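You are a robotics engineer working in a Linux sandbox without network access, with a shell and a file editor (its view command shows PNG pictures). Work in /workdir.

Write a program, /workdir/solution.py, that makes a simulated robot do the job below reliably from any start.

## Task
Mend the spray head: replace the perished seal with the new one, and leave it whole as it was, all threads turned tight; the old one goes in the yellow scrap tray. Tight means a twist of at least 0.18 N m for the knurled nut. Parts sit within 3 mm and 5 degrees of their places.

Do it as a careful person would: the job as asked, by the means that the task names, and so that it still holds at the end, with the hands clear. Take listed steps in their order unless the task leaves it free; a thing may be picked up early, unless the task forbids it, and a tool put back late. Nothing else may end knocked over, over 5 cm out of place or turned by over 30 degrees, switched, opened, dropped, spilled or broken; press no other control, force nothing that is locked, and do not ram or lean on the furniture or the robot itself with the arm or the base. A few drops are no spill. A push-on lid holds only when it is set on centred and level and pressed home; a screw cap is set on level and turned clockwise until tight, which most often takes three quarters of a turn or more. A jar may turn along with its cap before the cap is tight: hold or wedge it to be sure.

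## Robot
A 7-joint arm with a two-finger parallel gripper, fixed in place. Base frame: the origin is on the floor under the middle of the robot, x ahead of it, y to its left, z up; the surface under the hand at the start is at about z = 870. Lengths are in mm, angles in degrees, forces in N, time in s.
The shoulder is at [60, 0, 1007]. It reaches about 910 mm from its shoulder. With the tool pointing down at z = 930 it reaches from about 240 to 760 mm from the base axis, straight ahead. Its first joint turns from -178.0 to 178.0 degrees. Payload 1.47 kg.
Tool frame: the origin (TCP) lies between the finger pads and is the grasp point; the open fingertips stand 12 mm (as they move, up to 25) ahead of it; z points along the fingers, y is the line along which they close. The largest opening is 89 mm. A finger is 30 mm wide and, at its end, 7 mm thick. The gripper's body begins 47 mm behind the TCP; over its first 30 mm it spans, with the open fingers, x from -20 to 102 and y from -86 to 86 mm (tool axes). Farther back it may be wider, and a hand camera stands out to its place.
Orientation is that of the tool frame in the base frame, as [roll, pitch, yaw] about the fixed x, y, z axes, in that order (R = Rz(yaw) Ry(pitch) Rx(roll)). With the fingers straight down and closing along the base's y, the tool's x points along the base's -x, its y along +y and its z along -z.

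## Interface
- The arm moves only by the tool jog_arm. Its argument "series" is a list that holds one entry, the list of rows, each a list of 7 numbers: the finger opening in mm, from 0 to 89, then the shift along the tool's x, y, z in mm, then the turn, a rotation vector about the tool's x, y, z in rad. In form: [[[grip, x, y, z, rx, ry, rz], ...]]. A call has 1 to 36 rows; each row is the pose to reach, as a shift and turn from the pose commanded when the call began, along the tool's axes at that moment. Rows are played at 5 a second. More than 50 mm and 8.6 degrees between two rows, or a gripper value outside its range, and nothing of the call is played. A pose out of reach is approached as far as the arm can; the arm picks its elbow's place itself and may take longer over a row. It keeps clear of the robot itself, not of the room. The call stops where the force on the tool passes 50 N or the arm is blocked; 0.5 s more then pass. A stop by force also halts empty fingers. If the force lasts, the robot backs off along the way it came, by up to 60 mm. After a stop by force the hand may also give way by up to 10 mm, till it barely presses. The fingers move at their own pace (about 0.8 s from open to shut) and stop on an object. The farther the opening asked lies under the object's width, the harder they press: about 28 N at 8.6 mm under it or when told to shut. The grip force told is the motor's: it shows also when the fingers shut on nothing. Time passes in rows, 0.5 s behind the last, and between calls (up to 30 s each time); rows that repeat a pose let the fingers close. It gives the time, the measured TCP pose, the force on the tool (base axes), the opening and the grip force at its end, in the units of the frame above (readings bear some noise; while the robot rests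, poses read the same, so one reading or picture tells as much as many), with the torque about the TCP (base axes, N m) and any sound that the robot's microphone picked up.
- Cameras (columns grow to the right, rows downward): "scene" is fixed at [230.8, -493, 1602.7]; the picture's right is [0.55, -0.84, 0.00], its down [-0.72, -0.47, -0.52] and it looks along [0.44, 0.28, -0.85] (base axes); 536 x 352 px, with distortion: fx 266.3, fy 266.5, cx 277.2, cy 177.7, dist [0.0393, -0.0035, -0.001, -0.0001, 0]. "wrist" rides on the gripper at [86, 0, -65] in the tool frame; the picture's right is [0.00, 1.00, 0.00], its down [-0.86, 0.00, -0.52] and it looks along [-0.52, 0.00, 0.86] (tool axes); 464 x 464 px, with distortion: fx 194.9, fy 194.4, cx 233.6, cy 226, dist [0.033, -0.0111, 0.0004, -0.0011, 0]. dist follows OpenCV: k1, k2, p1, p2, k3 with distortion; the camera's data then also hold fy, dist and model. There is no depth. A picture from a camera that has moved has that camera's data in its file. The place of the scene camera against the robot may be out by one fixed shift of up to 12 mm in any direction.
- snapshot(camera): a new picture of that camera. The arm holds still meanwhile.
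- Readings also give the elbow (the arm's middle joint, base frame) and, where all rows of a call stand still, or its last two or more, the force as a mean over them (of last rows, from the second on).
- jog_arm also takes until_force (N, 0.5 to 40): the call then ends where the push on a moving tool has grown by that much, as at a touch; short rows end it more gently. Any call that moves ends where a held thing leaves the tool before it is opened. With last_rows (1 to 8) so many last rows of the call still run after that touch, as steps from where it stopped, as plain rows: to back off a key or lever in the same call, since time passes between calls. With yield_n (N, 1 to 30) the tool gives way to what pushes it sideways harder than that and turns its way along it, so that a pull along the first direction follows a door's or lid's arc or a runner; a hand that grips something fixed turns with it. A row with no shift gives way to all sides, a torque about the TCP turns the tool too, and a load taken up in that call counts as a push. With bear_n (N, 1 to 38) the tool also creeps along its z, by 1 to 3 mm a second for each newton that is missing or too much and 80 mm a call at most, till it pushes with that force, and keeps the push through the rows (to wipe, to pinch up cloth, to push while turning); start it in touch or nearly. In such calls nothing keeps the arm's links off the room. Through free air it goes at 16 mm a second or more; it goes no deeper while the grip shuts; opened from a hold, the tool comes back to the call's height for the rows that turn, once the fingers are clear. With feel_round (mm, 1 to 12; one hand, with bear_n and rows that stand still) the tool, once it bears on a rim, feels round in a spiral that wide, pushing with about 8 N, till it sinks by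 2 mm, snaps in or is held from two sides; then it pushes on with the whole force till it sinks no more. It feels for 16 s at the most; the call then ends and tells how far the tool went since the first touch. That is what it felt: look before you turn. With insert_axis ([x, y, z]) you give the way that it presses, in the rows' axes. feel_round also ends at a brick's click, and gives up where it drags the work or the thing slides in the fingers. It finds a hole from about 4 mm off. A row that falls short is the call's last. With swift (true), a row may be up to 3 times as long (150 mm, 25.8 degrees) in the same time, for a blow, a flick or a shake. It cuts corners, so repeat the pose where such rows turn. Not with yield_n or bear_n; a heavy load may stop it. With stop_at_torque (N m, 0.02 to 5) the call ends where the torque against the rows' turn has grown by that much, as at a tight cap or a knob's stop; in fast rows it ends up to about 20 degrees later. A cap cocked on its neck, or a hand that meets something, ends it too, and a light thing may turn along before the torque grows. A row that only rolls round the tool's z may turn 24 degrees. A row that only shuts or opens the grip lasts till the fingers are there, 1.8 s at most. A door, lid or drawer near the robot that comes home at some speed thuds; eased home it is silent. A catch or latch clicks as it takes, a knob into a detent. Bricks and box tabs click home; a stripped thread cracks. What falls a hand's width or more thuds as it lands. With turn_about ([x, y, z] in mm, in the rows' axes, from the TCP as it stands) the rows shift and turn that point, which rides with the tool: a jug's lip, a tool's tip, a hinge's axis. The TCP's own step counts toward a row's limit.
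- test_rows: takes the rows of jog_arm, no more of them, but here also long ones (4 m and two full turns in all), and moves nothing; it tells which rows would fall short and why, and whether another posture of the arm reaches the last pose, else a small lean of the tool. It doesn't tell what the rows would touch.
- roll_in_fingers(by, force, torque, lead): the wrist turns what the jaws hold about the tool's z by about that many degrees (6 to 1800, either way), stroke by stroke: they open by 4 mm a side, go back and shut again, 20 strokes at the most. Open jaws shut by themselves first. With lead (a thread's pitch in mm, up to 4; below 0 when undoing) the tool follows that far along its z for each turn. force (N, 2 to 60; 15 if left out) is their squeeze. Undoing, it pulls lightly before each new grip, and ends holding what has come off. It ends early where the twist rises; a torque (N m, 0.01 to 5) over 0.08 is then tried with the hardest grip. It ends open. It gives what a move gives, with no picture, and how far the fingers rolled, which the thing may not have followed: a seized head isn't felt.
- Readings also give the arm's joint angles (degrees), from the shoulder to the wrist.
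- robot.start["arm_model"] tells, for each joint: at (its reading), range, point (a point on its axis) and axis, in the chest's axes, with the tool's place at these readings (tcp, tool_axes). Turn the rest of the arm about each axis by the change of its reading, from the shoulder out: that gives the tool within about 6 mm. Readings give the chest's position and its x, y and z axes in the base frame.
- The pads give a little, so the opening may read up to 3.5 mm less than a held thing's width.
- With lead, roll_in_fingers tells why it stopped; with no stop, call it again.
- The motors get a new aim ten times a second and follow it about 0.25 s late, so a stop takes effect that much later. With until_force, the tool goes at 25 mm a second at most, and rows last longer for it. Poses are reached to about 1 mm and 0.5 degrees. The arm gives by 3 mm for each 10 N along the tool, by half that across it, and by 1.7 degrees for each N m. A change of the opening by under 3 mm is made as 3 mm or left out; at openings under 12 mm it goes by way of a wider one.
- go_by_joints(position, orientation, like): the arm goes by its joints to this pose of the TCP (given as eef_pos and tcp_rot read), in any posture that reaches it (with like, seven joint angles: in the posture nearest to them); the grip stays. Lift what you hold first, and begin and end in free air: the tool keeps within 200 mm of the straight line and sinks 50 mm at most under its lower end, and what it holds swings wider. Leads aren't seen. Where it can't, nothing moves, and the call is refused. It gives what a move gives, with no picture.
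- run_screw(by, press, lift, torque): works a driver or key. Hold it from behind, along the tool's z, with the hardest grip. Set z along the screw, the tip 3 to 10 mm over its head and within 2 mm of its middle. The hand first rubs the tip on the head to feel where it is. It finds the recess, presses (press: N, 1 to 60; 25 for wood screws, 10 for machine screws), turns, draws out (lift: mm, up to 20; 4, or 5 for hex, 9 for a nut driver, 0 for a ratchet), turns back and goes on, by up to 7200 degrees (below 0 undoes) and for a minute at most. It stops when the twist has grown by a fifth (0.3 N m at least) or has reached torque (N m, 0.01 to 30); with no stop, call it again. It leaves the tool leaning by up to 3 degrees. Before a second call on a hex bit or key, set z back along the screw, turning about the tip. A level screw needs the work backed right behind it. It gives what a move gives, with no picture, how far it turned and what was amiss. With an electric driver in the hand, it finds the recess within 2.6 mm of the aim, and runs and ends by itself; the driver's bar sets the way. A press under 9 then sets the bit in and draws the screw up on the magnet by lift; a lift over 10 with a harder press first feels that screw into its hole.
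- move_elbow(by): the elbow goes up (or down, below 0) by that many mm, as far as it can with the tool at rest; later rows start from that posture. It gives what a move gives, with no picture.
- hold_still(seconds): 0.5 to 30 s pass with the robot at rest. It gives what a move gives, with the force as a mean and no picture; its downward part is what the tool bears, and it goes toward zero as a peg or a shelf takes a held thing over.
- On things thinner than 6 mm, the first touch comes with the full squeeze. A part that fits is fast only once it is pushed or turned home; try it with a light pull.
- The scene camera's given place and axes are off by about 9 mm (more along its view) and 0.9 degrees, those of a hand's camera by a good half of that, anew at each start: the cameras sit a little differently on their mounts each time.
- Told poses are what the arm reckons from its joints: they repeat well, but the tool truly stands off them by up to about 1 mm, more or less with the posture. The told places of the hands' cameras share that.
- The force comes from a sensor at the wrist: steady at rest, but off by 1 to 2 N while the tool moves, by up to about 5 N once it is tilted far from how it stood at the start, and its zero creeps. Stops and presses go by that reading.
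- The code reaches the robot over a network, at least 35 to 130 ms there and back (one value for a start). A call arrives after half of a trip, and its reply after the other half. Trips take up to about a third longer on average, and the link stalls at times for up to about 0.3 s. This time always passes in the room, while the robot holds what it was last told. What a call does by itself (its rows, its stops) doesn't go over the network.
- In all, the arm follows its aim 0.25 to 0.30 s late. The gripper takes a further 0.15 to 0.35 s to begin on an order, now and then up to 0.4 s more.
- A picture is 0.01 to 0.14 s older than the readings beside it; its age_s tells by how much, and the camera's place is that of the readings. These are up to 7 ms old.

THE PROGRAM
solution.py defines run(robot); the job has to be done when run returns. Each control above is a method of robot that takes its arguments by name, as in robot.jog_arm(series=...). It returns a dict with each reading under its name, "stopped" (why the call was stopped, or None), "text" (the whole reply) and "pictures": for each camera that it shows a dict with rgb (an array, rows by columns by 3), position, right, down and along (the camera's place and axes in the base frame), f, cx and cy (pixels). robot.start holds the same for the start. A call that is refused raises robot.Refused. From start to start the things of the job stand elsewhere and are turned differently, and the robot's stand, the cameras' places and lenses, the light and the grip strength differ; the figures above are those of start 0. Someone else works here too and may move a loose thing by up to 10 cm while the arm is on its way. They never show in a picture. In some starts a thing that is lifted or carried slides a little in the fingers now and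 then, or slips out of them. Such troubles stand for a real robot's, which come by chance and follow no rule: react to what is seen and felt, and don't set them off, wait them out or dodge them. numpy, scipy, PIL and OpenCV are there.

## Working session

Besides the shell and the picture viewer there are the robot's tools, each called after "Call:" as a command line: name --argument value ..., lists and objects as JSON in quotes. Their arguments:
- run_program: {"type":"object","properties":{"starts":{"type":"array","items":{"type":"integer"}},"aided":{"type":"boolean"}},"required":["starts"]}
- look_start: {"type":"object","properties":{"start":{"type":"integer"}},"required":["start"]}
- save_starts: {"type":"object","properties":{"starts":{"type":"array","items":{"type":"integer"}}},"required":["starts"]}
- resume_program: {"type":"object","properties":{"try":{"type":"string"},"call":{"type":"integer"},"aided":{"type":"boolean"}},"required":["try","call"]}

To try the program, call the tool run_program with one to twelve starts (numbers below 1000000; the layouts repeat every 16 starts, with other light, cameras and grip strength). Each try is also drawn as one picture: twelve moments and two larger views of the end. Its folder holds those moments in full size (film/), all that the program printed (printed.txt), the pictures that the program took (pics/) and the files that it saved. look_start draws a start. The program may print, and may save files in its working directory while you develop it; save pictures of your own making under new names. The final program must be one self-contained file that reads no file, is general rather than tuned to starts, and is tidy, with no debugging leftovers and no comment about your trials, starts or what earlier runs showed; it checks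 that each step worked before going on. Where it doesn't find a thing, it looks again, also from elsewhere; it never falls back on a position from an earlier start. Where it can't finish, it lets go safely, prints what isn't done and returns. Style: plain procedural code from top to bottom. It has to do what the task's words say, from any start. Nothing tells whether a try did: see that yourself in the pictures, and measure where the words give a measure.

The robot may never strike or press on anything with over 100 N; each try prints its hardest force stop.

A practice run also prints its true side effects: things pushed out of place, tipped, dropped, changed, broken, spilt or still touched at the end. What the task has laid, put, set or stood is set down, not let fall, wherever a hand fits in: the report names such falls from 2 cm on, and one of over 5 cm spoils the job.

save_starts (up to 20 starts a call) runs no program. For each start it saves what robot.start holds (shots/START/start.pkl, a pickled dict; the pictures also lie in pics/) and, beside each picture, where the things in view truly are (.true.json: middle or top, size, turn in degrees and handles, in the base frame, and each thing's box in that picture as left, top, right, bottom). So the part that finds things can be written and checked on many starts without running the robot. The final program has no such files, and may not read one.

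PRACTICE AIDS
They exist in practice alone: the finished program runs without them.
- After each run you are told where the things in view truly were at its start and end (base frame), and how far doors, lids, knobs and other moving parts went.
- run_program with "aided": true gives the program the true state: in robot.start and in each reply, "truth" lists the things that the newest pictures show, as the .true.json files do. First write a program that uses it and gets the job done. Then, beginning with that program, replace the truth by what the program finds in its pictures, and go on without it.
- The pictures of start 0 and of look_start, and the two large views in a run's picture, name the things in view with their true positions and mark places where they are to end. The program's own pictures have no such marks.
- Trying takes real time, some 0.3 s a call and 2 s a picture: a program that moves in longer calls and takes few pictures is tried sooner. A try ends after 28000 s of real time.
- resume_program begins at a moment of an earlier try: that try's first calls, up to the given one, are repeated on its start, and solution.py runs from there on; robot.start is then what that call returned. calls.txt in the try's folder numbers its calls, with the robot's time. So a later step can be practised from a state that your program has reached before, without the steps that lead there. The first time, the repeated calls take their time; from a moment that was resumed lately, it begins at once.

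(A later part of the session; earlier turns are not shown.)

Call:
run_program --starts '[731200,845605,913607,270412,358403,649614,127211,564804,982410,436813,793602,215208]' --aided false

```text
start 731200: the program ran to its end; ended at 1152 s after 540 calls; force stops 0; side effects: none; picture: runs/044_start731200/film.png
truly, at the start (base frame, mm): spray head middle [678.0, -150.0, 926.0], turned -137.0 degrees; new seal middle [610.0, -247.0, 891.0], turned -137.0 degrees; spray plate middle [678.0, -150.0, 950.0], turned -137.0 degrees; guard ring middle [678.0, -150.0, 955.0], turned -137.0 degrees; knurled nut middle [678.0, -150.0, 968.0], turned -137.0 degrees; yellow scrap tray top [528.0, -180.0, 882.0], turned 89.0 degrees; peeler tap washer drawer middle [438.0, -580.0, 1200.0], slid to 0.0 (shut 0.0, open 135.0); sink control knob drawer middle [438.0, -580.0, 1285.0], slid to -0.0 (shut 0.0, open 135.0); urn tap aerator drawer middle [438.0, -580.0, 1115.0], slid to 0.0 (shut 0.0, open 135.0); laundry lamp starter drawer middle [438.0, -580.0, 1030.0], slid to 0.0 (shut 0.0, open 135.0); peeler table foot drawer middle [566.0, -453.0, 1200.0], slid to 0.0 (shut 0.0, open 135.0); sink table foot drawer middle [566.0, -453.0, 1285.0], slid to 0.0 (shut 0.0, open 135.0); urn plug fuse drawer middle [566.0, -453.0, 1115.0], slid to 0.0 (shut 0.0, open 135.0); steel parts dish middle [318.0, -247.0, 891.0], turned -135.0 degrees; laundry table foot drawer middle [566.0, -453.0, 1030.0], slid to 0.0 (shut 0.0, open 135.0)
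truly, at the end (base frame, mm): spray head middle [679.0, -149.0, 926.0], turned -138.0 degrees; spray plate middle [680.0, -150.0, 950.0], turned -143.0 degrees; guard ring middle [679.0, -150.0, 955.0], turned -147.0 degrees; knurled nut middle [679.0, -149.0, 968.0], turned -146.0 degrees; perished seal middle [529.0, -181.0, 886.0], turned -177.0 degrees; yellow scrap tray top [529.0, -180.0, 882.0], turned 89.0 degrees; repair board middle [651.0, -161.0, 882.0], turned -137.0 degrees; scrap tray middle [529.0, -180.0, 887.0], turned 89.0 degrees; laundry plug fuse drawer middle [820.0, -198.0, 1030.0], slid to -0.0 (shut 0.0, open 135.0); urn lid knob drawer middle [820.0, -198.0, 1115.0], slid to 0.0 (shut 0.0, open 135.0); laundry control knob drawer middle [693.0, -325.0, 1030.0], slid to 0.0 (shut 0.0, open 135.0); urn control knob drawer middle [693.0, -325.0, 1115.0], slid to -0.0 (shut 0.0, open 135.0); peeler control knob drawer middle [820.0, -198.0, 1200.0], slid to 0.0 (shut 0.0, open 135.0); peeler hose tail drawer middle [693.0, -325.0, 1200.0], slid to 0.0 (shut 0.0, open 135.0); sink sealing ring drawer middle [820.0, -198.0, 1285.0], slid to -0.0 (shut 0.0, open 135.0); laundry sealing ring drawer middle [948.0, -71.0, 1030.0], slid to 0.0 (shut 0.0, open 135.0)
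truly, parts that move: peeler tap washer drawer slides from 0 (shut) to 135 (open) mm: 0 at the start, 0 to 0 on the way, 0 at the end; sink control knob drawer slides from 0 (shut) to 135 (open) mm: -0 at the start, -0 to -0 on the way, -0 at the end; urn tap aerator drawer slides from 0 (shut) to 135 (open) mm: 0 at the start, 0 to 0 on the way, 0 at the end; laundry lamp starter drawer slides from 0 (shut) to 135 (open) mm: 0 at the start, 0 to 0 on the way, 0 at the end; peeler table foot drawer slides from 0 (shut) to 135 (open) mm: 0 at the start, 0 to 0 on the way, 0 at the end; sink table foot drawer slides from 0 (shut) to 135 (open) mm: 0 at the start, 0 to 0 on the way, 0 at the end; urn plug fuse drawer slides from 0 (shut) to 135 (open) mm: 0 at the start, 0 to 0 on the way, 0 at the end; laundry table foot drawer slides from 0 (shut) to 135 (open) mm: 0 at the start, 0 to 0 on the way, 0 at the end
The spray head is mended.

start 845605: the program ran to its end; ended at 544 s after 305 calls; force stops 0; side effects: none; picture: runs/044_start845605/film.png
truly, at the start (base frame, mm): spray head middle [432.0, -441.0, 926.0], turned -133.0 degrees; new seal middle [355.0, -550.0, 891.0], turned -135.0 degrees; spray plate middle [432.0, -441.0, 950.0], turned -133.0 degrees; guard ring middle [432.0, -441.0, 955.0], turned -133.0 degrees; knurled nut middle [433.0, -441.0, 968.0], turned -133.0 degrees; yellow scrap tray top [276.0, -580.0, 882.0], turned -135.0 degrees; repair board middle [392.0, -463.0, 882.0], turned -135.0 degrees; peeler hose tail drawer middle [481.0, -679.0, 1200.0], slid to 0.0 (shut 0.0, open 135.0); sink hose tail drawer middle [481.0, -679.0, 1285.0], slid to 0.0 (shut 0.0, open 135.0); urn control knob drawer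 middle [481.0, -679.0, 1115.0], slid to -0.0 (shut 0.0, open 135.0); peeler control knob drawer middle [608.0, -552.0, 1200.0], slid to 0.0 (shut 0.0, open 135.0); scrap tray middle [276.0, -580.0, 887.0], turned -135.0 degrees; sink sealing ring drawer middle [608.0, -552.0, 1285.0], slid to -0.0 (shut 0.0, open 135.0); urn lid knob drawer middle [608.0, -552.0, 1115.0], slid to 0.0 (shut 0.0, open 135.0); laundry control knob drawer middle [481.0, -679.0, 1030.0], slid to 0.0 (shut 0.0, open 135.0); laundry plug fuse drawer middle [608.0, -552.0, 1030.0], slid to -0.0 (shut 0.0, open 135.0)
truly, at the end (base frame, mm): spray head middle [431.0, -441.0, 926.0], turned -134.0 degrees; spray plate middle [431.0, -441.0, 950.0], turned -142.0 degrees; guard ring middle [431.0, -440.0, 955.0], turned -139.0 degrees; knurled nut middle [431.0, -441.0, 968.0], turned -89.0 degrees; perished seal middle [275.0, -579.0, 886.0], turned -73.0 degrees; yellow scrap tray top [275.0, -580.0, 882.0], turned -135.0 degrees; repair board middle [392.0, -463.0, 882.0], turned -135.0 degrees; scrap tray middle [275.0, -580.0, 887.0], turned -135.0 degrees; laundry plug fuse drawer middle [608.0, -552.0, 1030.0], slid to -0.0 (shut 0.0, open 135.0); urn lid knob drawer middle [608.0, -552.0, 1115.0], slid to 0.0 (shut 0.0, open 135.0); laundry control knob drawer middle [481.0, -679.0, 1030.0], slid to 0.0 (shut 0.0, open 135.0); urn control knob drawer middle [481.0, -679.0, 1115.0], slid to -0.0 (shut 0.0, open 135.0); peeler control knob drawer middle [608.0, -552.0, 1200.0], slid to 0.0 (shut 0.0, open 135.0); peeler hose tail drawer middle [481.0, -679.0, 1200.0], slid to 0.0 (shut 0.0, open 135.0); steel parts dish middle [106.0, -601.0, 891.0], turned -135.0 degrees; laundry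 sealing ring drawer middle [735.0, -424.0, 1030.0], slid to 0.0 (shut 0.0, open 135.0)
truly, parts that move: peeler hose tail drawer slides from 0 (shut) to 135 (open) mm: 0 at the start, 0 to 0 on the way, 0 at the end; sink hose tail drawer slides from 0 (shut) to 135 (open) mm: 0 at the start, 0 to 0 on the way, 0 at the end; urn control knob drawer slides from 0 (shut) to 135 (open) mm: -0 at the start, -0 to -0 on the way, -0 at the end; peeler control knob drawer slides from 0 (shut) to 135 (open) mm: 0 at the start, 0 to 0 on the way, 0 at the end; sink sealing ring drawer slides from 0 (shut) to 135 (open) mm: -0 at the start, -0 to -0 on the way, -0 at the end; urn lid knob drawer slides from 0 (shut) to 135 (open) mm: 0 at the start, 0 to 0 on the way, 0 at the end; laundry control knob drawer slides from 0 (shut) to 135 (open) mm: 0 at the start, 0 to 0 on the way, 0 at the end; laundry plug fuse drawer slides from 0 (shut) to 135 (open) mm: -0 at the start, -0 to -0 on the way, -0 at the end
The spray head is mended.

start 913607: the program ran to its end; ended at 553 s after 306 calls; force stops 0; side effects: none; picture: runs/044_start913607/film.png
truly, at the start (base frame, mm): spray head middle [675.0, -250.0, 926.0], turned -125.0 degrees; new seal middle [602.0, -373.0, 891.0], turned -135.0 degrees; spray plate middle [675.0, -250.0, 950.0], turned -125.0 degrees; guard ring middle [675.0, -250.0, 955.0], turned -125.0 degrees; knurled nut middle [675.0, -250.0, 968.0], turned -125.0 degrees; yellow scrap tray top [521.0, -305.0, 882.0], turned -112.0 degrees; steel parts dish middle [354.0, -424.0, 891.0], turned -135.0 degrees; peeler tap washer drawer middle [474.0, -757.0, 1200.0], slid to 0.0 (shut 0.0, open 135.0)
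truly, at the end (base frame, mm): spray head middle [673.0, -249.0, 926.0], turned -125.0 degrees; spray plate middle [673.0, -249.0, 950.0], turned -132.0 degrees; guard ring middle [673.0, -249.0, 955.0], turned -120.0 degrees; knurled nut middle [673.0, -249.0, 968.0], turned -63.0 degrees; perished seal middle [520.0, -306.0, 886.0], turned -168.0 degrees; yellow scrap tray top [521.0, -304.0, 882.0], turned -112.0 degrees; repair board middle [639.0, -286.0, 882.0], turned -135.0 degrees; scrap tray middle [521.0, -304.0, 887.0], turned -112.0 degrees; laundry plug fuse drawer middle [856.0, -375.0, 1030.0], slid to -0.0 (shut 0.0, open 135.0); urn lid knob drawer middle [856.0, -375.0, 1115.0], slid to 0.0 (shut 0.0, open 135.0); laundry control knob drawer middle [728.0, -502.0, 1030.0], slid to 0.0 (shut 0.0, open 135.0); peeler control knob drawer middle [856.0, -375.0, 1200.0], slid to 0.0 (shut 0.0, open 135.0); urn control knob drawer middle [728.0, -502.0, 1115.0], slid to -0.0 (shut 0.0, open 135.0); steel parts dish middle [354.0, -424.0, 891.0], turned -135.0 degrees; laundry sealing ring drawer middle [983.0, -248.0, 1030.0], slid to 0.0 (shut 0.0, open 135.0); urn sealing ring drawer middle [983.0, -248.0, 1115.0], slid to 0.0 (shut 0.0, open 135.0)
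truly, parts that move: peeler tap washer drawer slides from 0 (shut) to 135 (open) mm: 0 at the start, 0 to 0 on the way, 0 at the end; laundry plug fuse drawer slides from 0 (shut) to 135 (open) mm: -0 at the start, -0 to -0 on the way, -0 at the end; urn lid knob drawer slides from 0 (shut) to 135 (open) mm: 0 at the start, 0 to 0 on the way, 0 at the end; laundry control knob drawer slides from 0 (shut) to 135 (open) mm: 0 at the start, 0 to 0 on the way, 0 at the end; urn control knob drawer slides from 0 (shut) to 135 (open) mm: -0 at the start, -0 to -0 on the way, -0 at the end; peeler control knob drawer slides from 0 (shut) to 135 (open) mm: 0 at the start, 0 to 0 on the way, 0 at the end; peeler hose tail drawer slides from 0 (shut) to 135 (open) mm: 0 at the start, 0 to 0 on the way, 0 at the end; laundry sealing ring drawer slides from 0 (shut) to 135 (open) mm: 0 at the start, 0 to 0 on the way, 0 at the end
The spray head is mended.

start 270412: the program ran to its end; ended at 567 s after 310 calls; force stops 0; side effects: none; picture: runs/044_start270412/film.png
truly, at the start (base frame, mm): spray head middle [657.0, -130.0, 926.0], turned -136.0 degrees; new seal middle [602.0, -232.0, 891.0], turned -135.0 degrees; spray plate middle [657.0, -130.0, 950.0], turned -136.0 degrees; guard ring middle [657.0, -130.0, 955.0], turned -136.0 degrees; knurled nut middle [657.0, -130.0, 968.0], turned -136.0 degrees; yellow scrap tray top [621.0, -307.0, 879.0], turned 136.0 degrees; steel parts dish middle [354.0, -283.0, 891.0], turned -135.0 degrees; peeler table foot drawer middle [601.0, -488.0, 1200.0], slid to 0.0 (shut 0.0, open 135.0); sink table foot drawer middle [601.0, -488.0, 1285.0], slid to 0.0 (shut 0.0, open 135.0); peeler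 hose tail drawer middle [728.0, -361.0, 1200.0], slid to 0.0 (shut 0.0, open 135.0); urn plug fuse drawer middle [601.0, -488.0, 1115.0], slid to 0.0 (shut 0.0, open 135.0); sink hose tail drawer middle [728.0, -361.0, 1285.0], slid to 0.0 (shut 0.0, open 135.0); urn control knob drawer middle [728.0, -361.0, 1115.0], slid to -0.0 (shut 0.0, open 135.0); laundry table foot drawer middle [601.0, -488.0, 1030.0], slid to 0.0 (shut 0.0, open 135.0); laundry control knob drawer middle [728.0, -361.0, 1030.0], slid to 0.0 (shut 0.0, open 135.0); scrap tray middle [622.0, -308.0, 884.0], turned 136.0 degrees
truly, at the end (base frame, mm): spray head middle [656.0, -127.0, 926.0], turned -136.0 degrees; spray plate middle [657.0, -127.0, 950.0], turned -144.0 degrees; guard ring middle [656.0, -127.0, 955.0], turned -141.0 degrees; knurled nut middle [656.0, -127.0, 968.0], turned -71.0 degrees; perished seal middle [625.0, -310.0, 882.0], turned -137.0 degrees; yellow scrap tray top [622.0, -308.0, 879.0], turned 135.0 degrees; repair board middle [640.0, -144.0, 882.0], turned -135.0 degrees; scrap tray middle [622.0, -308.0, 884.0], turned 135.0 degrees; laundry plug fuse drawer middle [856.0, -233.0, 1030.0], slid to -0.0 (shut 0.0, open 135.0); urn lid knob drawer middle [856.0, -233.0, 1115.0], slid to 0.0 (shut 0.0, open 135.0); laundry control knob drawer middle [728.0, -361.0, 1030.0], slid to 0.0 (shut 0.0, open 135.0); urn control knob drawer middle [728.0, -361.0, 1115.0], slid to -0.0 (shut 0.0, open 135.0); peeler control knob drawer middle [856.0, -233.0, 1200.0], slid to 0.0 (shut 0.0, open 135.0); steel parts dish middle [354.0, -283.0, 891.0], turned -135.0 degrees; sink sealing ring drawer middle [856.0, -233.0, 1285.0], slid to -0.0 (shut 0.0, open 135.0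); laundry sealing ring drawer middle [983.0, -106.0, 1030.0], slid to 0.0 (shut 0.0, open 135.0)
truly, parts that move: peeler table foot drawer slides from 0 (shut) to 135 (open) mm: 0 at the start, 0 to 0 on the way, 0 at the end; sink table foot drawer slides from 0 (shut) to 135 (open) mm: 0 at the start, 0 to 0 on the way, 0 at the end; peeler hose tail drawer slides from 0 (shut) to 135 (open) mm: 0 at the start, 0 to 0 on the way, 0 at the end; urn plug fuse drawer slides from 0 (shut) to 135 (open) mm: 0 at the start, 0 to 0 on the way, 0 at the end; sink hose tail drawer slides from 0 (shut) to 135 (open) mm: 0 at the start, 0 to 0 on the way, 0 at the end; urn control knob drawer slides from 0 (shut) to 135 (open) mm: -0 at the start, -0 to -0 on the way, -0 at the end; laundry table foot drawer slides from 0 (shut) to 135 (open) mm: 0 at the start, 0 to 0 on the way, 0 at the end; laundry control knob drawer slides from 0 (shut) to 135 (open) mm: 0 at the start, 0 to 0 on the way, 0 at the end
The spray head is mended.

start 358403: the program ran to its end; ended at 534 s after 301 calls; force stops 0; side effects: none; picture: runs/044_start358403/film.png
truly, at the start (base frame, mm): spray head middle [510.0, -359.0, 926.0], turned -141.0 degrees; new seal middle [426.0, -479.0, 891.0], turned -135.0 degrees; spray plate middle [510.0, -359.0, 950.0], turned -141.0 degrees; guard ring middle [510.0, -359.0, 955.0], turned -141.0 degrees; knurled nut middle [510.0, -359.0, 968.0], turned -141.0 degrees; yellow scrap tray top [346.0, -509.0, 882.0], turned -135.0 degrees; steel parts dish middle [177.0, -530.0, 891.0], turned -135.0 degrees; scrap tray middle [346.0, -509.0, 887.0], turned -135.0 degrees
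truly, at the end (base frame, mm): spray head middle [510.0, -361.0, 926.0], turned -141.0 degrees; spray plate middle [510.0, -361.0, 950.0], turned -148.0 degrees; guard ring middle [510.0, -361.0, 955.0], turned -146.0 degrees; knurled nut middle [510.0, -361.0, 968.0], turned -79.0 degrees; perished seal middle [346.0, -509.0, 886.0], turned -91.0 degrees; yellow scrap tray top [347.0, -510.0, 882.0], turned -135.0 degrees; repair board middle [463.0, -393.0, 882.0], turned -135.0 degrees; scrap tray middle [347.0, -510.0, 887.0], turned -135.0 degrees; laundry plug fuse drawer middle [679.0, -481.0, 1030.0], slid to -0.0 (shut 0.0, open 135.0); urn lid knob drawer middle [679.0, -481.0, 1115.0], slid to 0.0 (shut 0.0, open 135.0); peeler control knob drawer middle [679.0, -481.0, 1200.0], slid to 0.0 (shut 0.0, open 135.0); laundry control knob drawer middle [552.0, -608.0, 1030.0], slid to 0.0 (shut 0.0, open 135.0); urn control knob drawer middle [552.0, -608.0, 1115.0], slid to -0.0 (shut 0.0, open 135.0); peeler hose tail drawer middle [552.0, -608.0, 1200.0], slid to 0.0 (shut 0.0, open 135.0); laundry sealing ring drawer middle [806.0, -354.0, 1030.0], slid to 0.0 (shut 0.0, open 135.0); urn sealing ring drawer middle [806.0, -354.0, 1115.0], slid to 0.0 (shut 0.0, open 135.0)
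truly, parts that move: laundry plug fuse drawer slides from 0 (shut) to 135 (open) mm: -0 at the start, -0 to -0 on the way, -0 at the end; urn lid knob drawer slides from 0 (shut) to 135 (open) mm: 0 at the start, 0 to 0 on the way, 0 at the end; laundry control knob drawer slides from 0 (shut) to 135 (open) mm: 0 at the start, 0 to 0 on the way, 0 at the end; urn control knob drawer slides from 0 (shut) to 135 (open) mm: -0 at the start, -0 to -0 on the way, -0 at the end; peeler control knob drawer slides from 0 (shut) to 135 (open) mm: 0 at the start, 0 to 0 on the way, 0 at the end; peeler hose tail drawer slides from 0 (shut) to 135 (open) mm: 0 at the start, 0 to 0 on the way, 0 at the end; laundry sealing ring drawer slides from 0 (shut) to 135 (open) mm: 0 at the start, 0 to 0 on the way, 0 at the end; urn sealing ring drawer slides from 0 (shut) to 135 (open) mm: 0 at the start, 0 to 0 on the way, 0 at the end
The spray head is mended.

start 649614: the program ran to its end; ended at 680 s after 396 calls; force stops 0; side effects: none; picture: runs/044_start649614/film.png
truly, at the start (base frame, mm): spray head middle [644.0, -16.0, 926.0], turned -134.0 degrees; new seal middle [532.0, -161.0, 891.0], turned -135.0 degrees; spray plate middle [644.0, -16.0, 950.0], turned -134.0 degrees; guard ring middle [644.0, -16.0, 955.0], turned -134.0 degrees; knurled nut middle [644.0, -16.0, 968.0], turned -134.0 degrees; yellow scrap tray top [502.0, -66.0, 882.0], turned 128.0 degrees; plug fuse middle [473.0, -423.0, 1120.0], turned 110.0 degrees; plug fuse middle [506.0, -393.0, 1120.0], turned 97.0 degrees; peeler table foot drawer middle [530.0, -417.0, 1200.0], slid to 0.0 (shut 0.0, open 135.0); urn plug fuse drawer middle [530.0, -417.0, 1115.0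], slid to 0.0 (shut 0.0, open 135.0); peeler tap washer drawer middle [403.0, -545.0, 1200.0], slid to 0.0 (shut 0.0, open 135.0); urn tap aerator drawer middle [403.0, -545.0, 1115.0], slid to 0.0 (shut 0.0, open 135.0); sink table foot drawer middle [530.0, -417.0, 1285.0], slid to 0.0 (shut 0.0, open 135.0); sink control knob drawer middle [403.0, -545.0, 1285.0], slid to -0.0 (shut 0.0, open 135.0); laundry table foot drawer middle [530.0, -417.0, 1030.0], slid to 0.0 (shut 0.0, open 135.0); laundry lamp starter drawer middle [403.0, -545.0, 1030.0], slid to 0.0 (shut 0.0, open 135.0)
truly, at the end (base frame, mm): spray head middle [643.0, -18.0, 926.0], turned -134.0 degrees; spray plate middle [643.0, -18.0, 950.0], turned -142.0 degrees; guard ring middle [643.0, -18.0, 955.0], turned -142.0 degrees; knurled nut middle [643.0, -18.0, 968.0], turned -109.0 degrees; perished seal middle [502.0, -69.0, 886.0], turned -138.0 degrees; yellow scrap tray top [502.0, -67.0, 882.0], turned 128.0 degrees; scrap tray middle [502.0, -67.0, 887.0], turned 128.0 degrees; repair board middle [569.0, -75.0, 882.0], turned -135.0 degrees; laundry plug fuse drawer middle [785.0, -163.0, 1030.0], slid to -0.0 (shut 0.0, open 135.0); urn lid knob drawer middle [785.0, -163.0, 1115.0], slid to 0.0 (shut 0.0, open 135.0); peeler control knob drawer middle [785.0, -163.0, 1200.0], slid to 0.0 (shut 0.0, open 135.0); spray head leaflet middle [818.0, 282.0, 1003.0], turned -140.0 degrees; laundry sealing ring drawer middle [912.0, -35.0, 1030.0], slid to 0.0 (shut 0.0, open 135.0); urn sealing ring drawer middle [912.0, -35.0, 1115.0], slid to 0.0 (shut 0.0, open 135.0); laundry control knob drawer middle [658.0, -290.0, 1030.0], slid to 0.0 (shut 0.0, open 135.0); urn control knob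 drawer middle [658.0, -290.0, 1115.0], slid to -0.0 (shut 0.0, open 135.0)
truly, parts that move: peeler table foot drawer slides from 0 (shut) to 135 (open) mm: 0 at the start, 0 to 0 on the way, 0 at the end; urn plug fuse drawer slides from 0 (shut) to 135 (open) mm: 0 at the start, 0 to 0 on the way, 0 at the end; peeler tap washer drawer slides from 0 (shut) to 135 (open) mm: 0 at the start, 0 to 0 on the way, 0 at the end; urn tap aerator drawer slides from 0 (shut) to 135 (open) mm: 0 at the start, 0 to 0 on the way, 0 at the end; sink table foot drawer slides from 0 (shut) to 135 (open) mm: 0 at the start, 0 to 0 on the way, 0 at the end; sink control knob drawer slides from 0 (shut) to 135 (open) mm: -0 at the start, -0 to -0 on the way, -0 at the end; laundry table foot drawer slides from 0 (shut) to 135 (open) mm: 0 at the start, 0 to 0 on the way, 0 at the end; laundry lamp starter drawer slides from 0 (shut) to 135 (open) mm: 0 at the start, 0 to 0 on the way, 0 at the end
the ring is not seen where it was; trying again
The spray head is mended.

start 127211: the program ran to its end; ended at 531 s after 303 calls; force stops 0; side effects: none; picture: runs/044_start127211/film.png
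truly, at the start (base frame, mm): spray head middle [555.0, 65.0, 926.0], turned -107.0 degrees; new seal middle [590.0, -88.0, 891.0], turned -90.0 degrees; spray plate middle [555.0, 65.0, 950.0], turned -107.0 degrees; guard ring middle [555.0, 65.0, 955.0], turned -107.0 degrees; knurled nut middle [555.0, 65.0, 968.0], turned -107.0 degrees; yellow scrap tray top [555.0, -165.0, 882.0], turned -90.0 degrees; repair board middle [555.0, 0.0, 882.0], turned -90.0 degrees
truly, at the end (base frame, mm): spray head middle [556.0, 62.0, 926.0], turned -108.0 degrees; spray plate middle [556.0, 62.0, 950.0], turned -115.0 degrees; guard ring middle [556.0, 61.0, 955.0], turned -109.0 degrees; knurled nut middle [556.0, 62.0, 968.0], turned -62.0 degrees; perished seal middle [555.0, -168.0, 886.0], turned -174.0 degrees; yellow scrap tray top [555.0, -166.0, 882.0], turned -90.0 degrees; repair board middle [556.0, -1.0, 882.0], turned -90.0 degrees; scrap tray middle [555.0, -166.0, 887.0], turned -90.0 degrees; laundry plug fuse drawer middle [770.0, 90.0, 1030.0], slid to -0.0 (shut 0.0, open 135.0); urn lid knob drawer middle [770.0, 90.0, 1115.0], slid to 0.0 (shut 0.0, open 135.0); peeler control knob drawer middle [770.0, 90.0, 1200.0], slid to 0.0 (shut 0.0, open 135.0); laundry control knob drawer middle [770.0, -90.0, 1030.0], slid to 0.0 (shut 0.0, open 135.0); urn control knob drawer middle [770.0, -90.0, 1115.0], slid to -0.0 (shut 0.0, open 135.0); peeler hose tail drawer middle [770.0, -90.0, 1200.0], slid to 0.0 (shut 0.0, open 135.0); laundry sealing ring drawer middle [770.0, 270.0, 1030.0], slid to 0.0 (shut 0.0, open 135.0); urn sealing ring drawer middle [770.0, 270.0, 1115.0], slid to 0.0 (shut 0.0, open 135.0)
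truly, parts that move: peeler hose tail drawer slides from 0 (shut) to 135 (open) mm: 0 at the start, 0 to 0 on the way, 0 at the end; urn control knob drawer slides from 0 (shut) to 135 (open) mm: -0 at the start, -0 to -0 on the way, -0 at the end; peeler control knob drawer slides from 0 (shut) to 135 (open) mm: 0 at the start, 0 to 0 on the way, 0 at the end; urn lid knob drawer slides from 0 (shut) to 135 (open) mm: 0 at the start, 0 to 0 on the way, 0 at the end; sink hose tail drawer slides from 0 (shut) to 135 (open) mm: 0 at the start, 0 to 0 on the way, 0 at the end; laundry control knob drawer slides from 0 (shut) to 135 (open) mm: 0 at the start, 0 to 0 on the way, 0 at the end; sink sealing ring drawer slides from 0 (shut) to 135 (open) mm: -0 at the start, -0 to -0 on the way, -0 at the end; laundry plug fuse drawer slides from 0 (shut) to 135 (open) mm: -0 at the start, -0 to -0 on the way, -0 at the end
The spray head is mended.

start 564804: the program ran to its end; ended at 538 s after 312 calls; force stops 0; side effects: none; picture: runs/044_start564804/film.png
truly, at the start (base frame, mm): spray head middle [644.0, -148.0, 926.0], turned -121.0 degrees; new seal middle [567.0, -267.0, 891.0], turned -135.0 degrees; spray plate middle [644.0, -148.0, 950.0], turned -121.0 degrees; guard ring middle [644.0, -148.0, 955.0], turned -121.0 degrees; knurled nut middle [644.0, -148.0, 968.0], turned -121.0 degrees; yellow scrap tray top [488.0, -297.0, 882.0], turned -135.0 degrees; repair board middle [605.0, -180.0, 882.0], turned -135.0 degrees; scrap tray middle [488.0, -297.0, 887.0], turned -135.0 degrees; steel parts dish middle [318.0, -318.0, 891.0], turned -135.0 degrees
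truly, at the end (base frame, mm): spray head middle [644.0, -147.0, 926.0], turned -122.0 degrees; spray plate middle [644.0, -147.0, 950.0], turned -130.0 degrees; guard ring middle [644.0, -148.0, 955.0], turned -136.0 degrees; knurled nut middle [644.0, -147.0, 968.0], turned -74.0 degrees; perished seal middle [487.0, -298.0, 886.0], turned 167.0 degrees; yellow scrap tray top [488.0, -297.0, 882.0], turned -135.0 degrees; repair board middle [605.0, -180.0, 882.0], turned -135.0 degrees; scrap tray middle [488.0, -297.0, 887.0], turned -135.0 degrees; laundry plug fuse drawer middle [820.0, -269.0, 1030.0], slid to -0.0 (shut 0.0, open 135.0); urn lid knob drawer middle [820.0, -269.0, 1115.0], slid to 0.0 (shut 0.0, open 135.0); laundry control knob drawer middle [693.0, -396.0, 1030.0], slid to 0.0 (shut 0.0, open 135.0); peeler control knob drawer middle [820.0, -269.0, 1200.0], slid to 0.0 (shut 0.0, open 135.0); urn control knob drawer middle [693.0, -396.0, 1115.0], slid to -0.0 (shut 0.0, open 135.0); peeler hose tail drawer middle [693.0, -396.0, 1200.0], slid to 0.0 (shut 0.0, open 135.0); laundry sealing ring drawer middle [948.0, -141.0, 1030.0], slid to 0.0 (shut 0.0, open 135.0); urn sealing ring drawer middle [948.0, -141.0, 1115.0], slid to 0.0 (shut 0.0, open 135.0)
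truly, parts that move: peeler table foot drawer slides from 0 (shut) to 135 (open) mm: 0 at the start, 0 to 0 on the way, 0 at the end; urn plug fuse drawer slides from 0 (shut) to 135 (open) mm: 0 at the start, 0 to 0 on the way, 0 at the end; peeler hose tail drawer slides from 0 (shut) to 135 (open) mm: 0 at the start, 0 to 0 on the way, 0 at the end; laundry plug fuse drawer slides from 0 (shut) to 135 (open) mm: -0 at the start, -0 to -0 on the way, -0 at the end; urn lid knob drawer slides from 0 (shut) to 135 (open) mm: 0 at the start, 0 to 0 on the way, 0 at the end; laundry control knob drawer slides from 0 (shut) to 135 (open) mm: 0 at the start, 0 to 0 on the way, 0 at the end; urn control knob drawer slides from 0 (shut) to 135 (open) mm: -0 at the start, -0 to -0 on the way, -0 at the end; peeler control knob drawer slides from 0 (shut) to 135 (open) mm: 0 at the start, 0 to 0 on the way, 0 at the end
The spray head is mended.

start 982410: the program ran to its end; ended at 412 s after 230 calls; force stops 0; side effects: none; picture: runs/044_start982410/film.png
truly, at the start (base frame, mm): spray head middle [628.0, -91.0, 926.0], turned -121.0 degrees; new seal middle [567.0, -197.0, 891.0], turned -135.0 degrees; spray plate middle [628.0, -91.0, 950.0], turned -121.0 degrees; guard ring middle [628.0, -91.0, 955.0], turned -121.0 degrees; knurled nut middle [628.0, -91.0, 968.0], turned -121.0 degrees; yellow scrap tray top [488.0, -226.0, 882.0], turned -135.0 degrees; repair board middle [605.0, -110.0, 882.0], turned -135.0 degrees; scrap tray middle [488.0, -226.0, 887.0], turned -135.0 degrees; steel parts dish middle [318.0, -247.0, 891.0], turned -135.0 degrees; urn control knob drawer middle [693.0, -325.0, 1115.0], slid to -0.0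 (shut 0.0, open 135.0); peeler control knob drawer middle [820.0, -198.0, 1200.0], slid to 0.0 (shut 0.0, open 135.0); peeler hose tail drawer middle [693.0, -325.0, 1200.0], slid to 0.0 (shut 0.0, open 135.0); laundry plug fuse drawer middle [820.0, -198.0, 1030.0], slid to -0.0 (shut 0.0, open 135.0)
truly, at the end (base frame, mm): spray head middle [628.0, -91.0, 926.0], turned -121.0 degrees; spray plate middle [628.0, -92.0, 950.0], turned -122.0 degrees; guard ring middle [545.0, 48.0, 899.0], turned 27.0 degrees; knurled nut middle [521.0, 14.0, 878.0], turned 1.0 degrees; perished seal middle [486.0, -228.0, 886.0], turned 169.0 degrees; yellow scrap tray top [488.0, -226.0, 882.0], turned -135.0 degrees; steel parts dish middle [318.0, -247.0, 891.0], turned -135.0 degrees; scrap tray middle [488.0, -226.0, 887.0], turned -135.0 degrees; repair board middle [604.0, -110.0, 882.0], turned -135.0 degrees
truly, parts that move: urn control knob drawer slides from 0 (shut) to 135 (open) mm: -0 at the start, -0 to -0 on the way, -0 at the end; peeler control knob drawer slides from 0 (shut) to 135 (open) mm: 0 at the start, 0 to 0 on the way, 0 at the end; peeler hose tail drawer slides from 0 (shut) to 135 (open) mm: 0 at the start, 0 to 0 on the way, 0 at the end; laundry plug fuse drawer slides from 0 (shut) to 135 (open) mm: -0 at the start, -0 to -0 on the way, -0 at the end; peeler table foot drawer slides from 0 (shut) to 135 (open) mm: 0 at the start, 0 to 0 on the way, 0 at the end; urn plug fuse drawer slides from 0 (shut) to 135 (open) mm: 0 at the start, 0 to 0 on the way, 0 at the end; sink table foot drawer slides from 0 (shut) to 135 (open) mm: 0 at the start, 0 to 0 on the way, 0 at the end; sink hose tail drawer slides from 0 (shut) to 135 (open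) mm: 0 at the start, 0 to 0 on the way, 0 at the end
the ring slipped out of the fingers; trying again
Stopped: the ring is lost. Not done: fit the ring, fit the nut, tighten the nut.

start 436813: the program ran to its end; ended at 554 s after 305 calls; force stops 0; side effects: none; picture: runs/044_start436813/film.png
truly, at the start (base frame, mm): spray head middle [638.0, -234.0, 926.0], turned -128.0 degrees; new seal middle [567.0, -338.0, 891.0], turned -135.0 degrees; spray plate middle [638.0, -234.0, 950.0], turned -128.0 degrees; guard ring middle [638.0, -234.0, 955.0], turned -128.0 degrees; knurled nut middle [638.0, -234.0, 968.0], turned -128.0 degrees; yellow scrap tray top [488.0, -368.0, 882.0], turned -135.0 degrees; steel parts dish middle [318.0, -389.0, 891.0], turned -135.0 degrees
truly, at the end (base frame, mm): spray head middle [637.0, -233.0, 926.0], turned -128.0 degrees; spray plate middle [637.0, -232.0, 950.0], turned -135.0 degrees; guard ring middle [637.0, -233.0, 955.0], turned -139.0 degrees; knurled nut middle [637.0, -233.0, 968.0], turned -77.0 degrees; perished seal middle [486.0, -367.0, 886.0], turned 167.0 degrees; yellow scrap tray top [487.0, -367.0, 882.0], turned -135.0 degrees; repair board middle [604.0, -251.0, 882.0], turned -135.0 degrees; scrap tray middle [487.0, -367.0, 887.0], turned -135.0 degrees; laundry plug fuse drawer middle [820.0, -339.0, 1030.0], slid to -0.0 (shut 0.0, open 135.0); laundry control knob drawer middle [693.0, -467.0, 1030.0], slid to 0.0 (shut 0.0, open 135.0); urn control knob drawer middle [693.0, -467.0, 1115.0], slid to -0.0 (shut 0.0, open 135.0); steel parts dish middle [318.0, -389.0, 891.0], turned -135.0 degrees; laundry sealing ring drawer middle [948.0, -212.0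, 1030.0], slid to 0.0 (shut 0.0, open 135.0); spray head leaflet middle [872.0, 113.0, 1003.0], turned -139.0 degrees; laundry table foot drawer middle [566.0, -594.0, 1030.0], slid to 0.0 (shut 0.0, open 135.0); urn plug fuse drawer middle [566.0, -594.0, 1115.0], slid to 0.0 (shut 0.0, open 135.0)
truly, parts that move: laundry plug fuse drawer slides from 0 (shut) to 135 (open) mm: -0 at the start, -0 to -0 on the way, -0 at the end; urn lid knob drawer slides from 0 (shut) to 135 (open) mm: 0 at the start, 0 to 0 on the way, 0 at the end; laundry control knob drawer slides from 0 (shut) to 135 (open) mm: 0 at the start, 0 to 0 on the way, 0 at the end; urn control knob drawer slides from 0 (shut) to 135 (open) mm: -0 at the start, -0 to -0 on the way, -0 at the end; peeler control knob drawer slides from 0 (shut) to 135 (open) mm: 0 at the start, 0 to 0 on the way, 0 at the end; peeler hose tail drawer slides from 0 (shut) to 135 (open) mm: 0 at the start, 0 to 0 on the way, 0 at the end; laundry sealing ring drawer slides from 0 (shut) to 135 (open) mm: 0 at the start, 0 to 0 on the way, 0 at the end; urn sealing ring drawer slides from 0 (shut) to 135 (open) mm: 0 at the start, 0 to 0 on the way, 0 at the end
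the disc slipped out of the fingers; trying again
The spray head is mended.

start 793602: the program ran to its end; ended at 553 s after 332 calls; force stops 0; side effects: none; picture: runs/044_start793602/film.png
truly, at the start (base frame, mm): spray head middle [563.0, 16.0, 926.0], turned -91.0 degrees; new seal middle [590.0, -88.0, 891.0], turned -90.0 degrees; spray plate middle [563.0, 16.0, 950.0], turned -91.0 degrees; guard ring middle [563.0, 16.0, 955.0], turned -91.0 degrees; knurled nut middle [563.0, 16.0, 968.0], turned -91.0 degrees; yellow scrap tray top [555.0, -165.0, 882.0], turned -90.0 degrees; repair board middle [555.0, 0.0, 882.0], turned -90.0 degrees
truly, at the end (base frame, mm): spray head middle [561.0, 15.0, 926.0], turned -91.0 degrees; spray plate middle [562.0, 15.0, 950.0], turned -86.0 degrees; guard ring middle [561.0, 15.0, 955.0], turned -97.0 degrees; knurled nut middle [561.0, 15.0, 968.0], turned -69.0 degrees; perished seal middle [553.0, -168.0, 886.0], turned -150.0 degrees; yellow scrap tray top [554.0, -166.0, 882.0], turned -90.0 degrees; repair board middle [554.0, -1.0, 882.0], turned -90.0 degrees; scrap tray middle [554.0, -166.0, 887.0], turned -90.0 degrees; laundry plug fuse drawer middle [770.0, 90.0, 1030.0], slid to -0.0 (shut 0.0, open 135.0); urn lid knob drawer middle [770.0, 90.0, 1115.0], slid to 0.0 (shut 0.0, open 135.0); laundry control knob drawer middle [770.0, -90.0, 1030.0], slid to 0.0 (shut 0.0, open 135.0); urn control knob drawer middle [770.0, -90.0, 1115.0], slid to -0.0 (shut 0.0, open 135.0); peeler control knob drawer middle [770.0, 90.0, 1200.0], slid to 0.0 (shut 0.0, open 135.0); steel parts dish middle [450.0, -300.0, 891.0], turned -90.0 degrees; peeler hose tail drawer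 middle [770.0, -90.0, 1200.0], slid to 0.0 (shut 0.0, open 135.0); laundry sealing ring drawer middle [770.0, 270.0, 1030.0], slid to 0.0 (shut 0.0, open 135.0)
truly, parts that move: peeler control knob drawer slides from 0 (shut) to 135 (open) mm: 0 at the start, 0 to 0 on the way, 0 at the end; urn lid knob drawer slides from 0 (shut) to 135 (open) mm: 0 at the start, 0 to 0 on the way, 0 at the end; peeler hose tail drawer slides from 0 (shut) to 135 (open) mm: 0 at the start, 0 to 0 on the way, 0 at the end; urn control knob drawer slides from 0 (shut) to 135 (open) mm: -0 at the start, -0 to -0 on the way, -0 at the end; sink hose tail drawer slides from 0 (shut) to 135 (open) mm: 0 at the start, 0 to 0 on the way, 0 at the end; laundry plug fuse drawer slides from 0 (shut) to 135 (open) mm: -0 at the start, -0 to -0 on the way, -0 at the end; laundry control knob drawer slides from 0 (shut) to 135 (open) mm: 0 at the start, 0 to 0 on the way, 0 at the end; sink sealing ring drawer slides from 0 (shut) to 135 (open) mm: -0 at the start, -0 to -0 on the way, -0 at the end
the plate slipped out of the fingers; trying again
The spray head is mended.

start 215208: the program ran to its end; ended at 538 s after 301 calls; force stops 0; side effects: none; picture: runs/044_start215208/film.png
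truly, at the start (base frame, mm): spray head middle [591.0, -125.0, 926.0], turned -150.0 degrees; new seal middle [496.0, -267.0, 891.0], turned -135.0 degrees; spray plate middle [591.0, -125.0, 950.0], turned -150.0 degrees; guard ring middle [591.0, -125.0, 955.0], turned -150.0 degrees; knurled nut middle [591.0, -125.0, 968.0], turned -150.0 degrees; yellow scrap tray top [415.0, -203.0, 882.0], turned 89.0 degrees; steel parts dish middle [247.0, -318.0, 891.0], turned -135.0 degrees; urn tap aerator drawer middle [368.0, -651.0, 1115.0], slid to 0.0 (shut 0.0, open 135.0); urn plug fuse drawer middle [495.0, -523.0, 1115.0], slid to 0.0 (shut 0.0, open 135.0); peeler tap washer drawer middle [368.0, -651.0, 1200.0], slid to 0.0 (shut 0.0, open 135.0); peeler table foot drawer middle [495.0, -523.0, 1200.0], slid to 0.0 (shut 0.0, open 135.0); lamp starter middle [354.0, -651.0, 1028.0], turned 100.0 degrees; laundry lamp starter drawer middle [368.0, -651.0, 1030.0], slid to 0.0 (shut 0.0, open 135.0); laundry table foot drawer middle [495.0, -523.0, 1030.0], slid to 0.0 (shut 0.0, open 135.0); table foot middle [517.0, -489.0, 1029.0], turned 114.0 degrees; sink control knob drawer middle [368.0, -651.0, 1285.0], slid to -0.0 (shut 0.0, open 135.0)
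truly, at the end (base frame, mm): spray head middle [592.0, -126.0, 926.0], turned -151.0 degrees; spray plate middle [593.0, -126.0, 950.0], turned -158.0 degrees; guard ring middle [593.0, -126.0, 955.0], turned -162.0 degrees; knurled nut middle [592.0, -126.0, 968.0], turned -95.0 degrees; perished seal middle [416.0, -204.0, 886.0], turned -177.0 degrees; yellow scrap tray top [416.0, -203.0, 882.0], turned 89.0 degrees; repair board middle [534.0, -181.0, 882.0], turned -135.0 degrees; scrap tray middle [416.0, -203.0, 887.0], turned 89.0 degrees; laundry plug fuse drawer middle [750.0, -269.0, 1030.0], slid to -0.0 (shut 0.0, open 135.0); urn lid knob drawer middle [750.0, -269.0, 1115.0], slid to 0.0 (shut 0.0, open 135.0); peeler control knob drawer middle [750.0, -269.0, 1200.0], slid to 0.0 (shut 0.0, open 135.0); spray head leaflet middle [732.0, 221.0, 1003.0], turned -136.0 degrees; laundry control knob drawer middle [622.0, -396.0, 1030.0], slid to 0.0 (shut 0.0, open 135.0); urn control knob drawer middle [622.0, -396.0, 1115.0], slid to -0.0 (shut 0.0, open 135.0); laundry sealing ring drawer middle [877.0, -141.0, 1030.0], slid to 0.0 (shut 0.0, open 135.0); urn sealing ring drawer middle [877.0, -141.0, 1115.0], slid to 0.0 (shut 0.0, open 135.0)
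truly, parts that move: urn tap aerator drawer slides from 0 (shut) to 135 (open) mm: 0 at the start, 0 to 0 on the way, 0 at the end; urn plug fuse drawer slides from 0 (shut) to 135 (open) mm: 0 at the start, 0 to 0 on the way, 0 at the end; peeler tap washer drawer slides from 0 (shut) to 135 (open) mm: 0 at the start, 0 to 0 on the way, 0 at the end; peeler table foot drawer slides from 0 (shut) to 135 (open) mm: 0 at the start, 0 to 0 on the way, 0 at the end; laundry lamp starter drawer slides from 0 (shut) to 135 (open) mm: 0 at the start, 0 to 0 on the way, 0 at the end; laundry table foot drawer slides from 0 (shut) to 135 (open) mm: 0 at the start, 0 to 0 on the way, 0 at the end; sink control knob drawer slides from 0 (shut) to 135 (open) mm: -0 at the start, -0 to -0 on the way, -0 at the end; sink table foot drawer slides from 0 (shut) to 135 (open) mm: 0 at the start, 0 to 0 on the way, 0 at the end
The spray head is mended.
```

```bash
cd /workdir; cmp solution.py final_v1.py && echo same; wc -l solution.py; ls runs | tail -15; cat runs/044_start982410/printed.txt | tail -30
```

```text
same
1496 solution.py
043_start2053
043_start2067
043_start2085
044_start127211
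044_start215208
044_start270412
044_start358403
044_start436813
044_start564804
044_start649614
044_start731200
044_start793602
044_start845605
044_start913607
044_start982410
the ring slipped out of the fingers; trying again
Stopped: the ring is lost. Not done: fit the ring, fit the nut, tighten the nut.
```

View /workdir/runs/044_start982410/film.png

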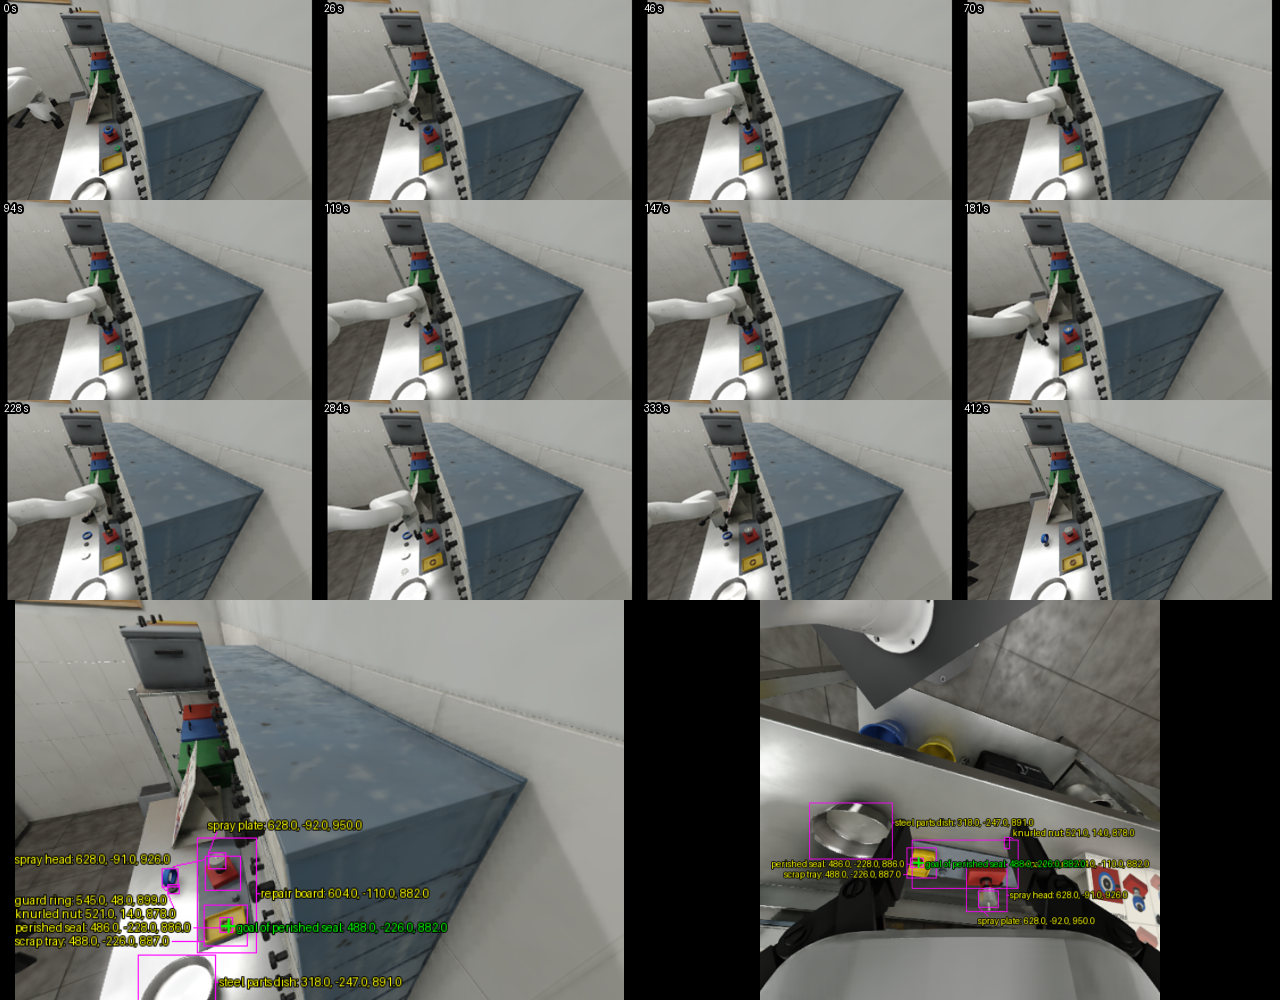

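```bash
cd /workdir; ls runs/044_start982410 runs/044_start982410/pics | tail -50; tail -32 runs/044_start982410/calls.txt | cut -c1-200; wc -l dev2/*.py
```

```text
174_wrist.json
174_wrist.png
176_wrist.json
176_wrist.png
184_wrist.json
184_wrist.png
192_wrist.json
192_wrist.png
196_wrist.json
196_wrist.png
202_wrist.json
202_wrist.png
210_wrist.json
210_wrist.png
213_wrist.json
213_wrist.png
220_wrist.json
220_wrist.png
228_wrist.json
228_wrist.png
233_wrist.json
233_wrist.png
239_wrist.json
239_wrist.png
241_wrist.json
241_wrist.png
244_wrist.json
244_wrist.png
246_wrist.json
246_wrist.png
248_wrist.json
248_wrist.png
251_wrist.json
251_wrist.png
253_wrist.json
253_wrist.png
255_wrist.json
255_wrist.png
257_wrist.json
257_wrist.png
259_wrist.json
259_wrist.png
261_wrist.json
261_wrist.png
264_wrist.json
264_wrist.png
266_wrist.json
266_wrist.png
268_wrist.json
268_wrist.png
199 338.8 s jog_arm
200 340.5 s jog_arm
201 342.1 s jog_arm
202 342.2 s snapshot
203 347.5 s jog_arm
204 347.6 s snapshot
205 353.1 s jog_arm
206 353.1 s snapshot
207 359.3 s jog_arm
208 359.4 s snapshot
209 365.4 s jog_arm
210 365.4 s snapshot
211 371.8 s jog_arm
212 371.8 s snapshot
213 377.0 s jog_arm
214 377.0 s snapshot
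215 378.3 s jog_arm
216 378.3 s snapshot
217 380.9 s jog_arm
218 381.0 s snapshot
219 382.4 s jog_arm
220 382.5 s snapshot
221 385.2 s jog_arm
222 385.2 s snapshot
223 392.6 s jog_arm
224 392.6 s snapshot
225 399.0 s jog_arm
226 399.1 s snapshot
227 404.7 s jog_arm
228 404.7 s snapshot
229 410.1 s jog_arm
230 411.6 s jog_arm
   128 dev2/a_head.py
   240 dev2/b_vision.py
   223 dev2/c_move.py
   929 dev2/d_task.py
     5 dev2/ed.py
    29 dev2/fallen.py
    47 dev2/hook.py
    24 dev2/off.py
    15 dev2/slide.py
    30 dev2/t1.py
    12 dev2/t10.py
    11 dev2/t11.py
    19 dev2/t12.py
    22 dev2/t13.py
    18 dev2/t14.py
    12 dev2/t15.py
    21 dev2/t16.py
    16 dev2/t17.py
    14 dev2/t18.py
    23 dev2/t19.py
    35 dev2/t2.py
    27 dev2/t20.py
    28 dev2/t21.py
    11 dev2/t22.py
    11 dev2/t23.py
     9 dev2/t24.py
    35 dev2/t3.py
    17 dev2/t4.py
    14 dev2/t5.py
    15 dev2/t6.py
    27 dev2/t7.py
    26 dev2/t8.py
    11 dev2/t9.py
    63 dev2/vis0.py
    59 dev2/x_drop.py
    18 dev2/x_inject.py
    27 dev2/x_post.py
    35 dev2/x_probe.py
    10 dev2/x_r1.py
    23 dev2/x_r2.py
    12 dev2/x_r3.py
    19 dev2/x_r4.py
    17 dev2/x_reach.py
     4 dev2/x_s1.py
    17 dev2/x_s2.py
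  2408 total
```

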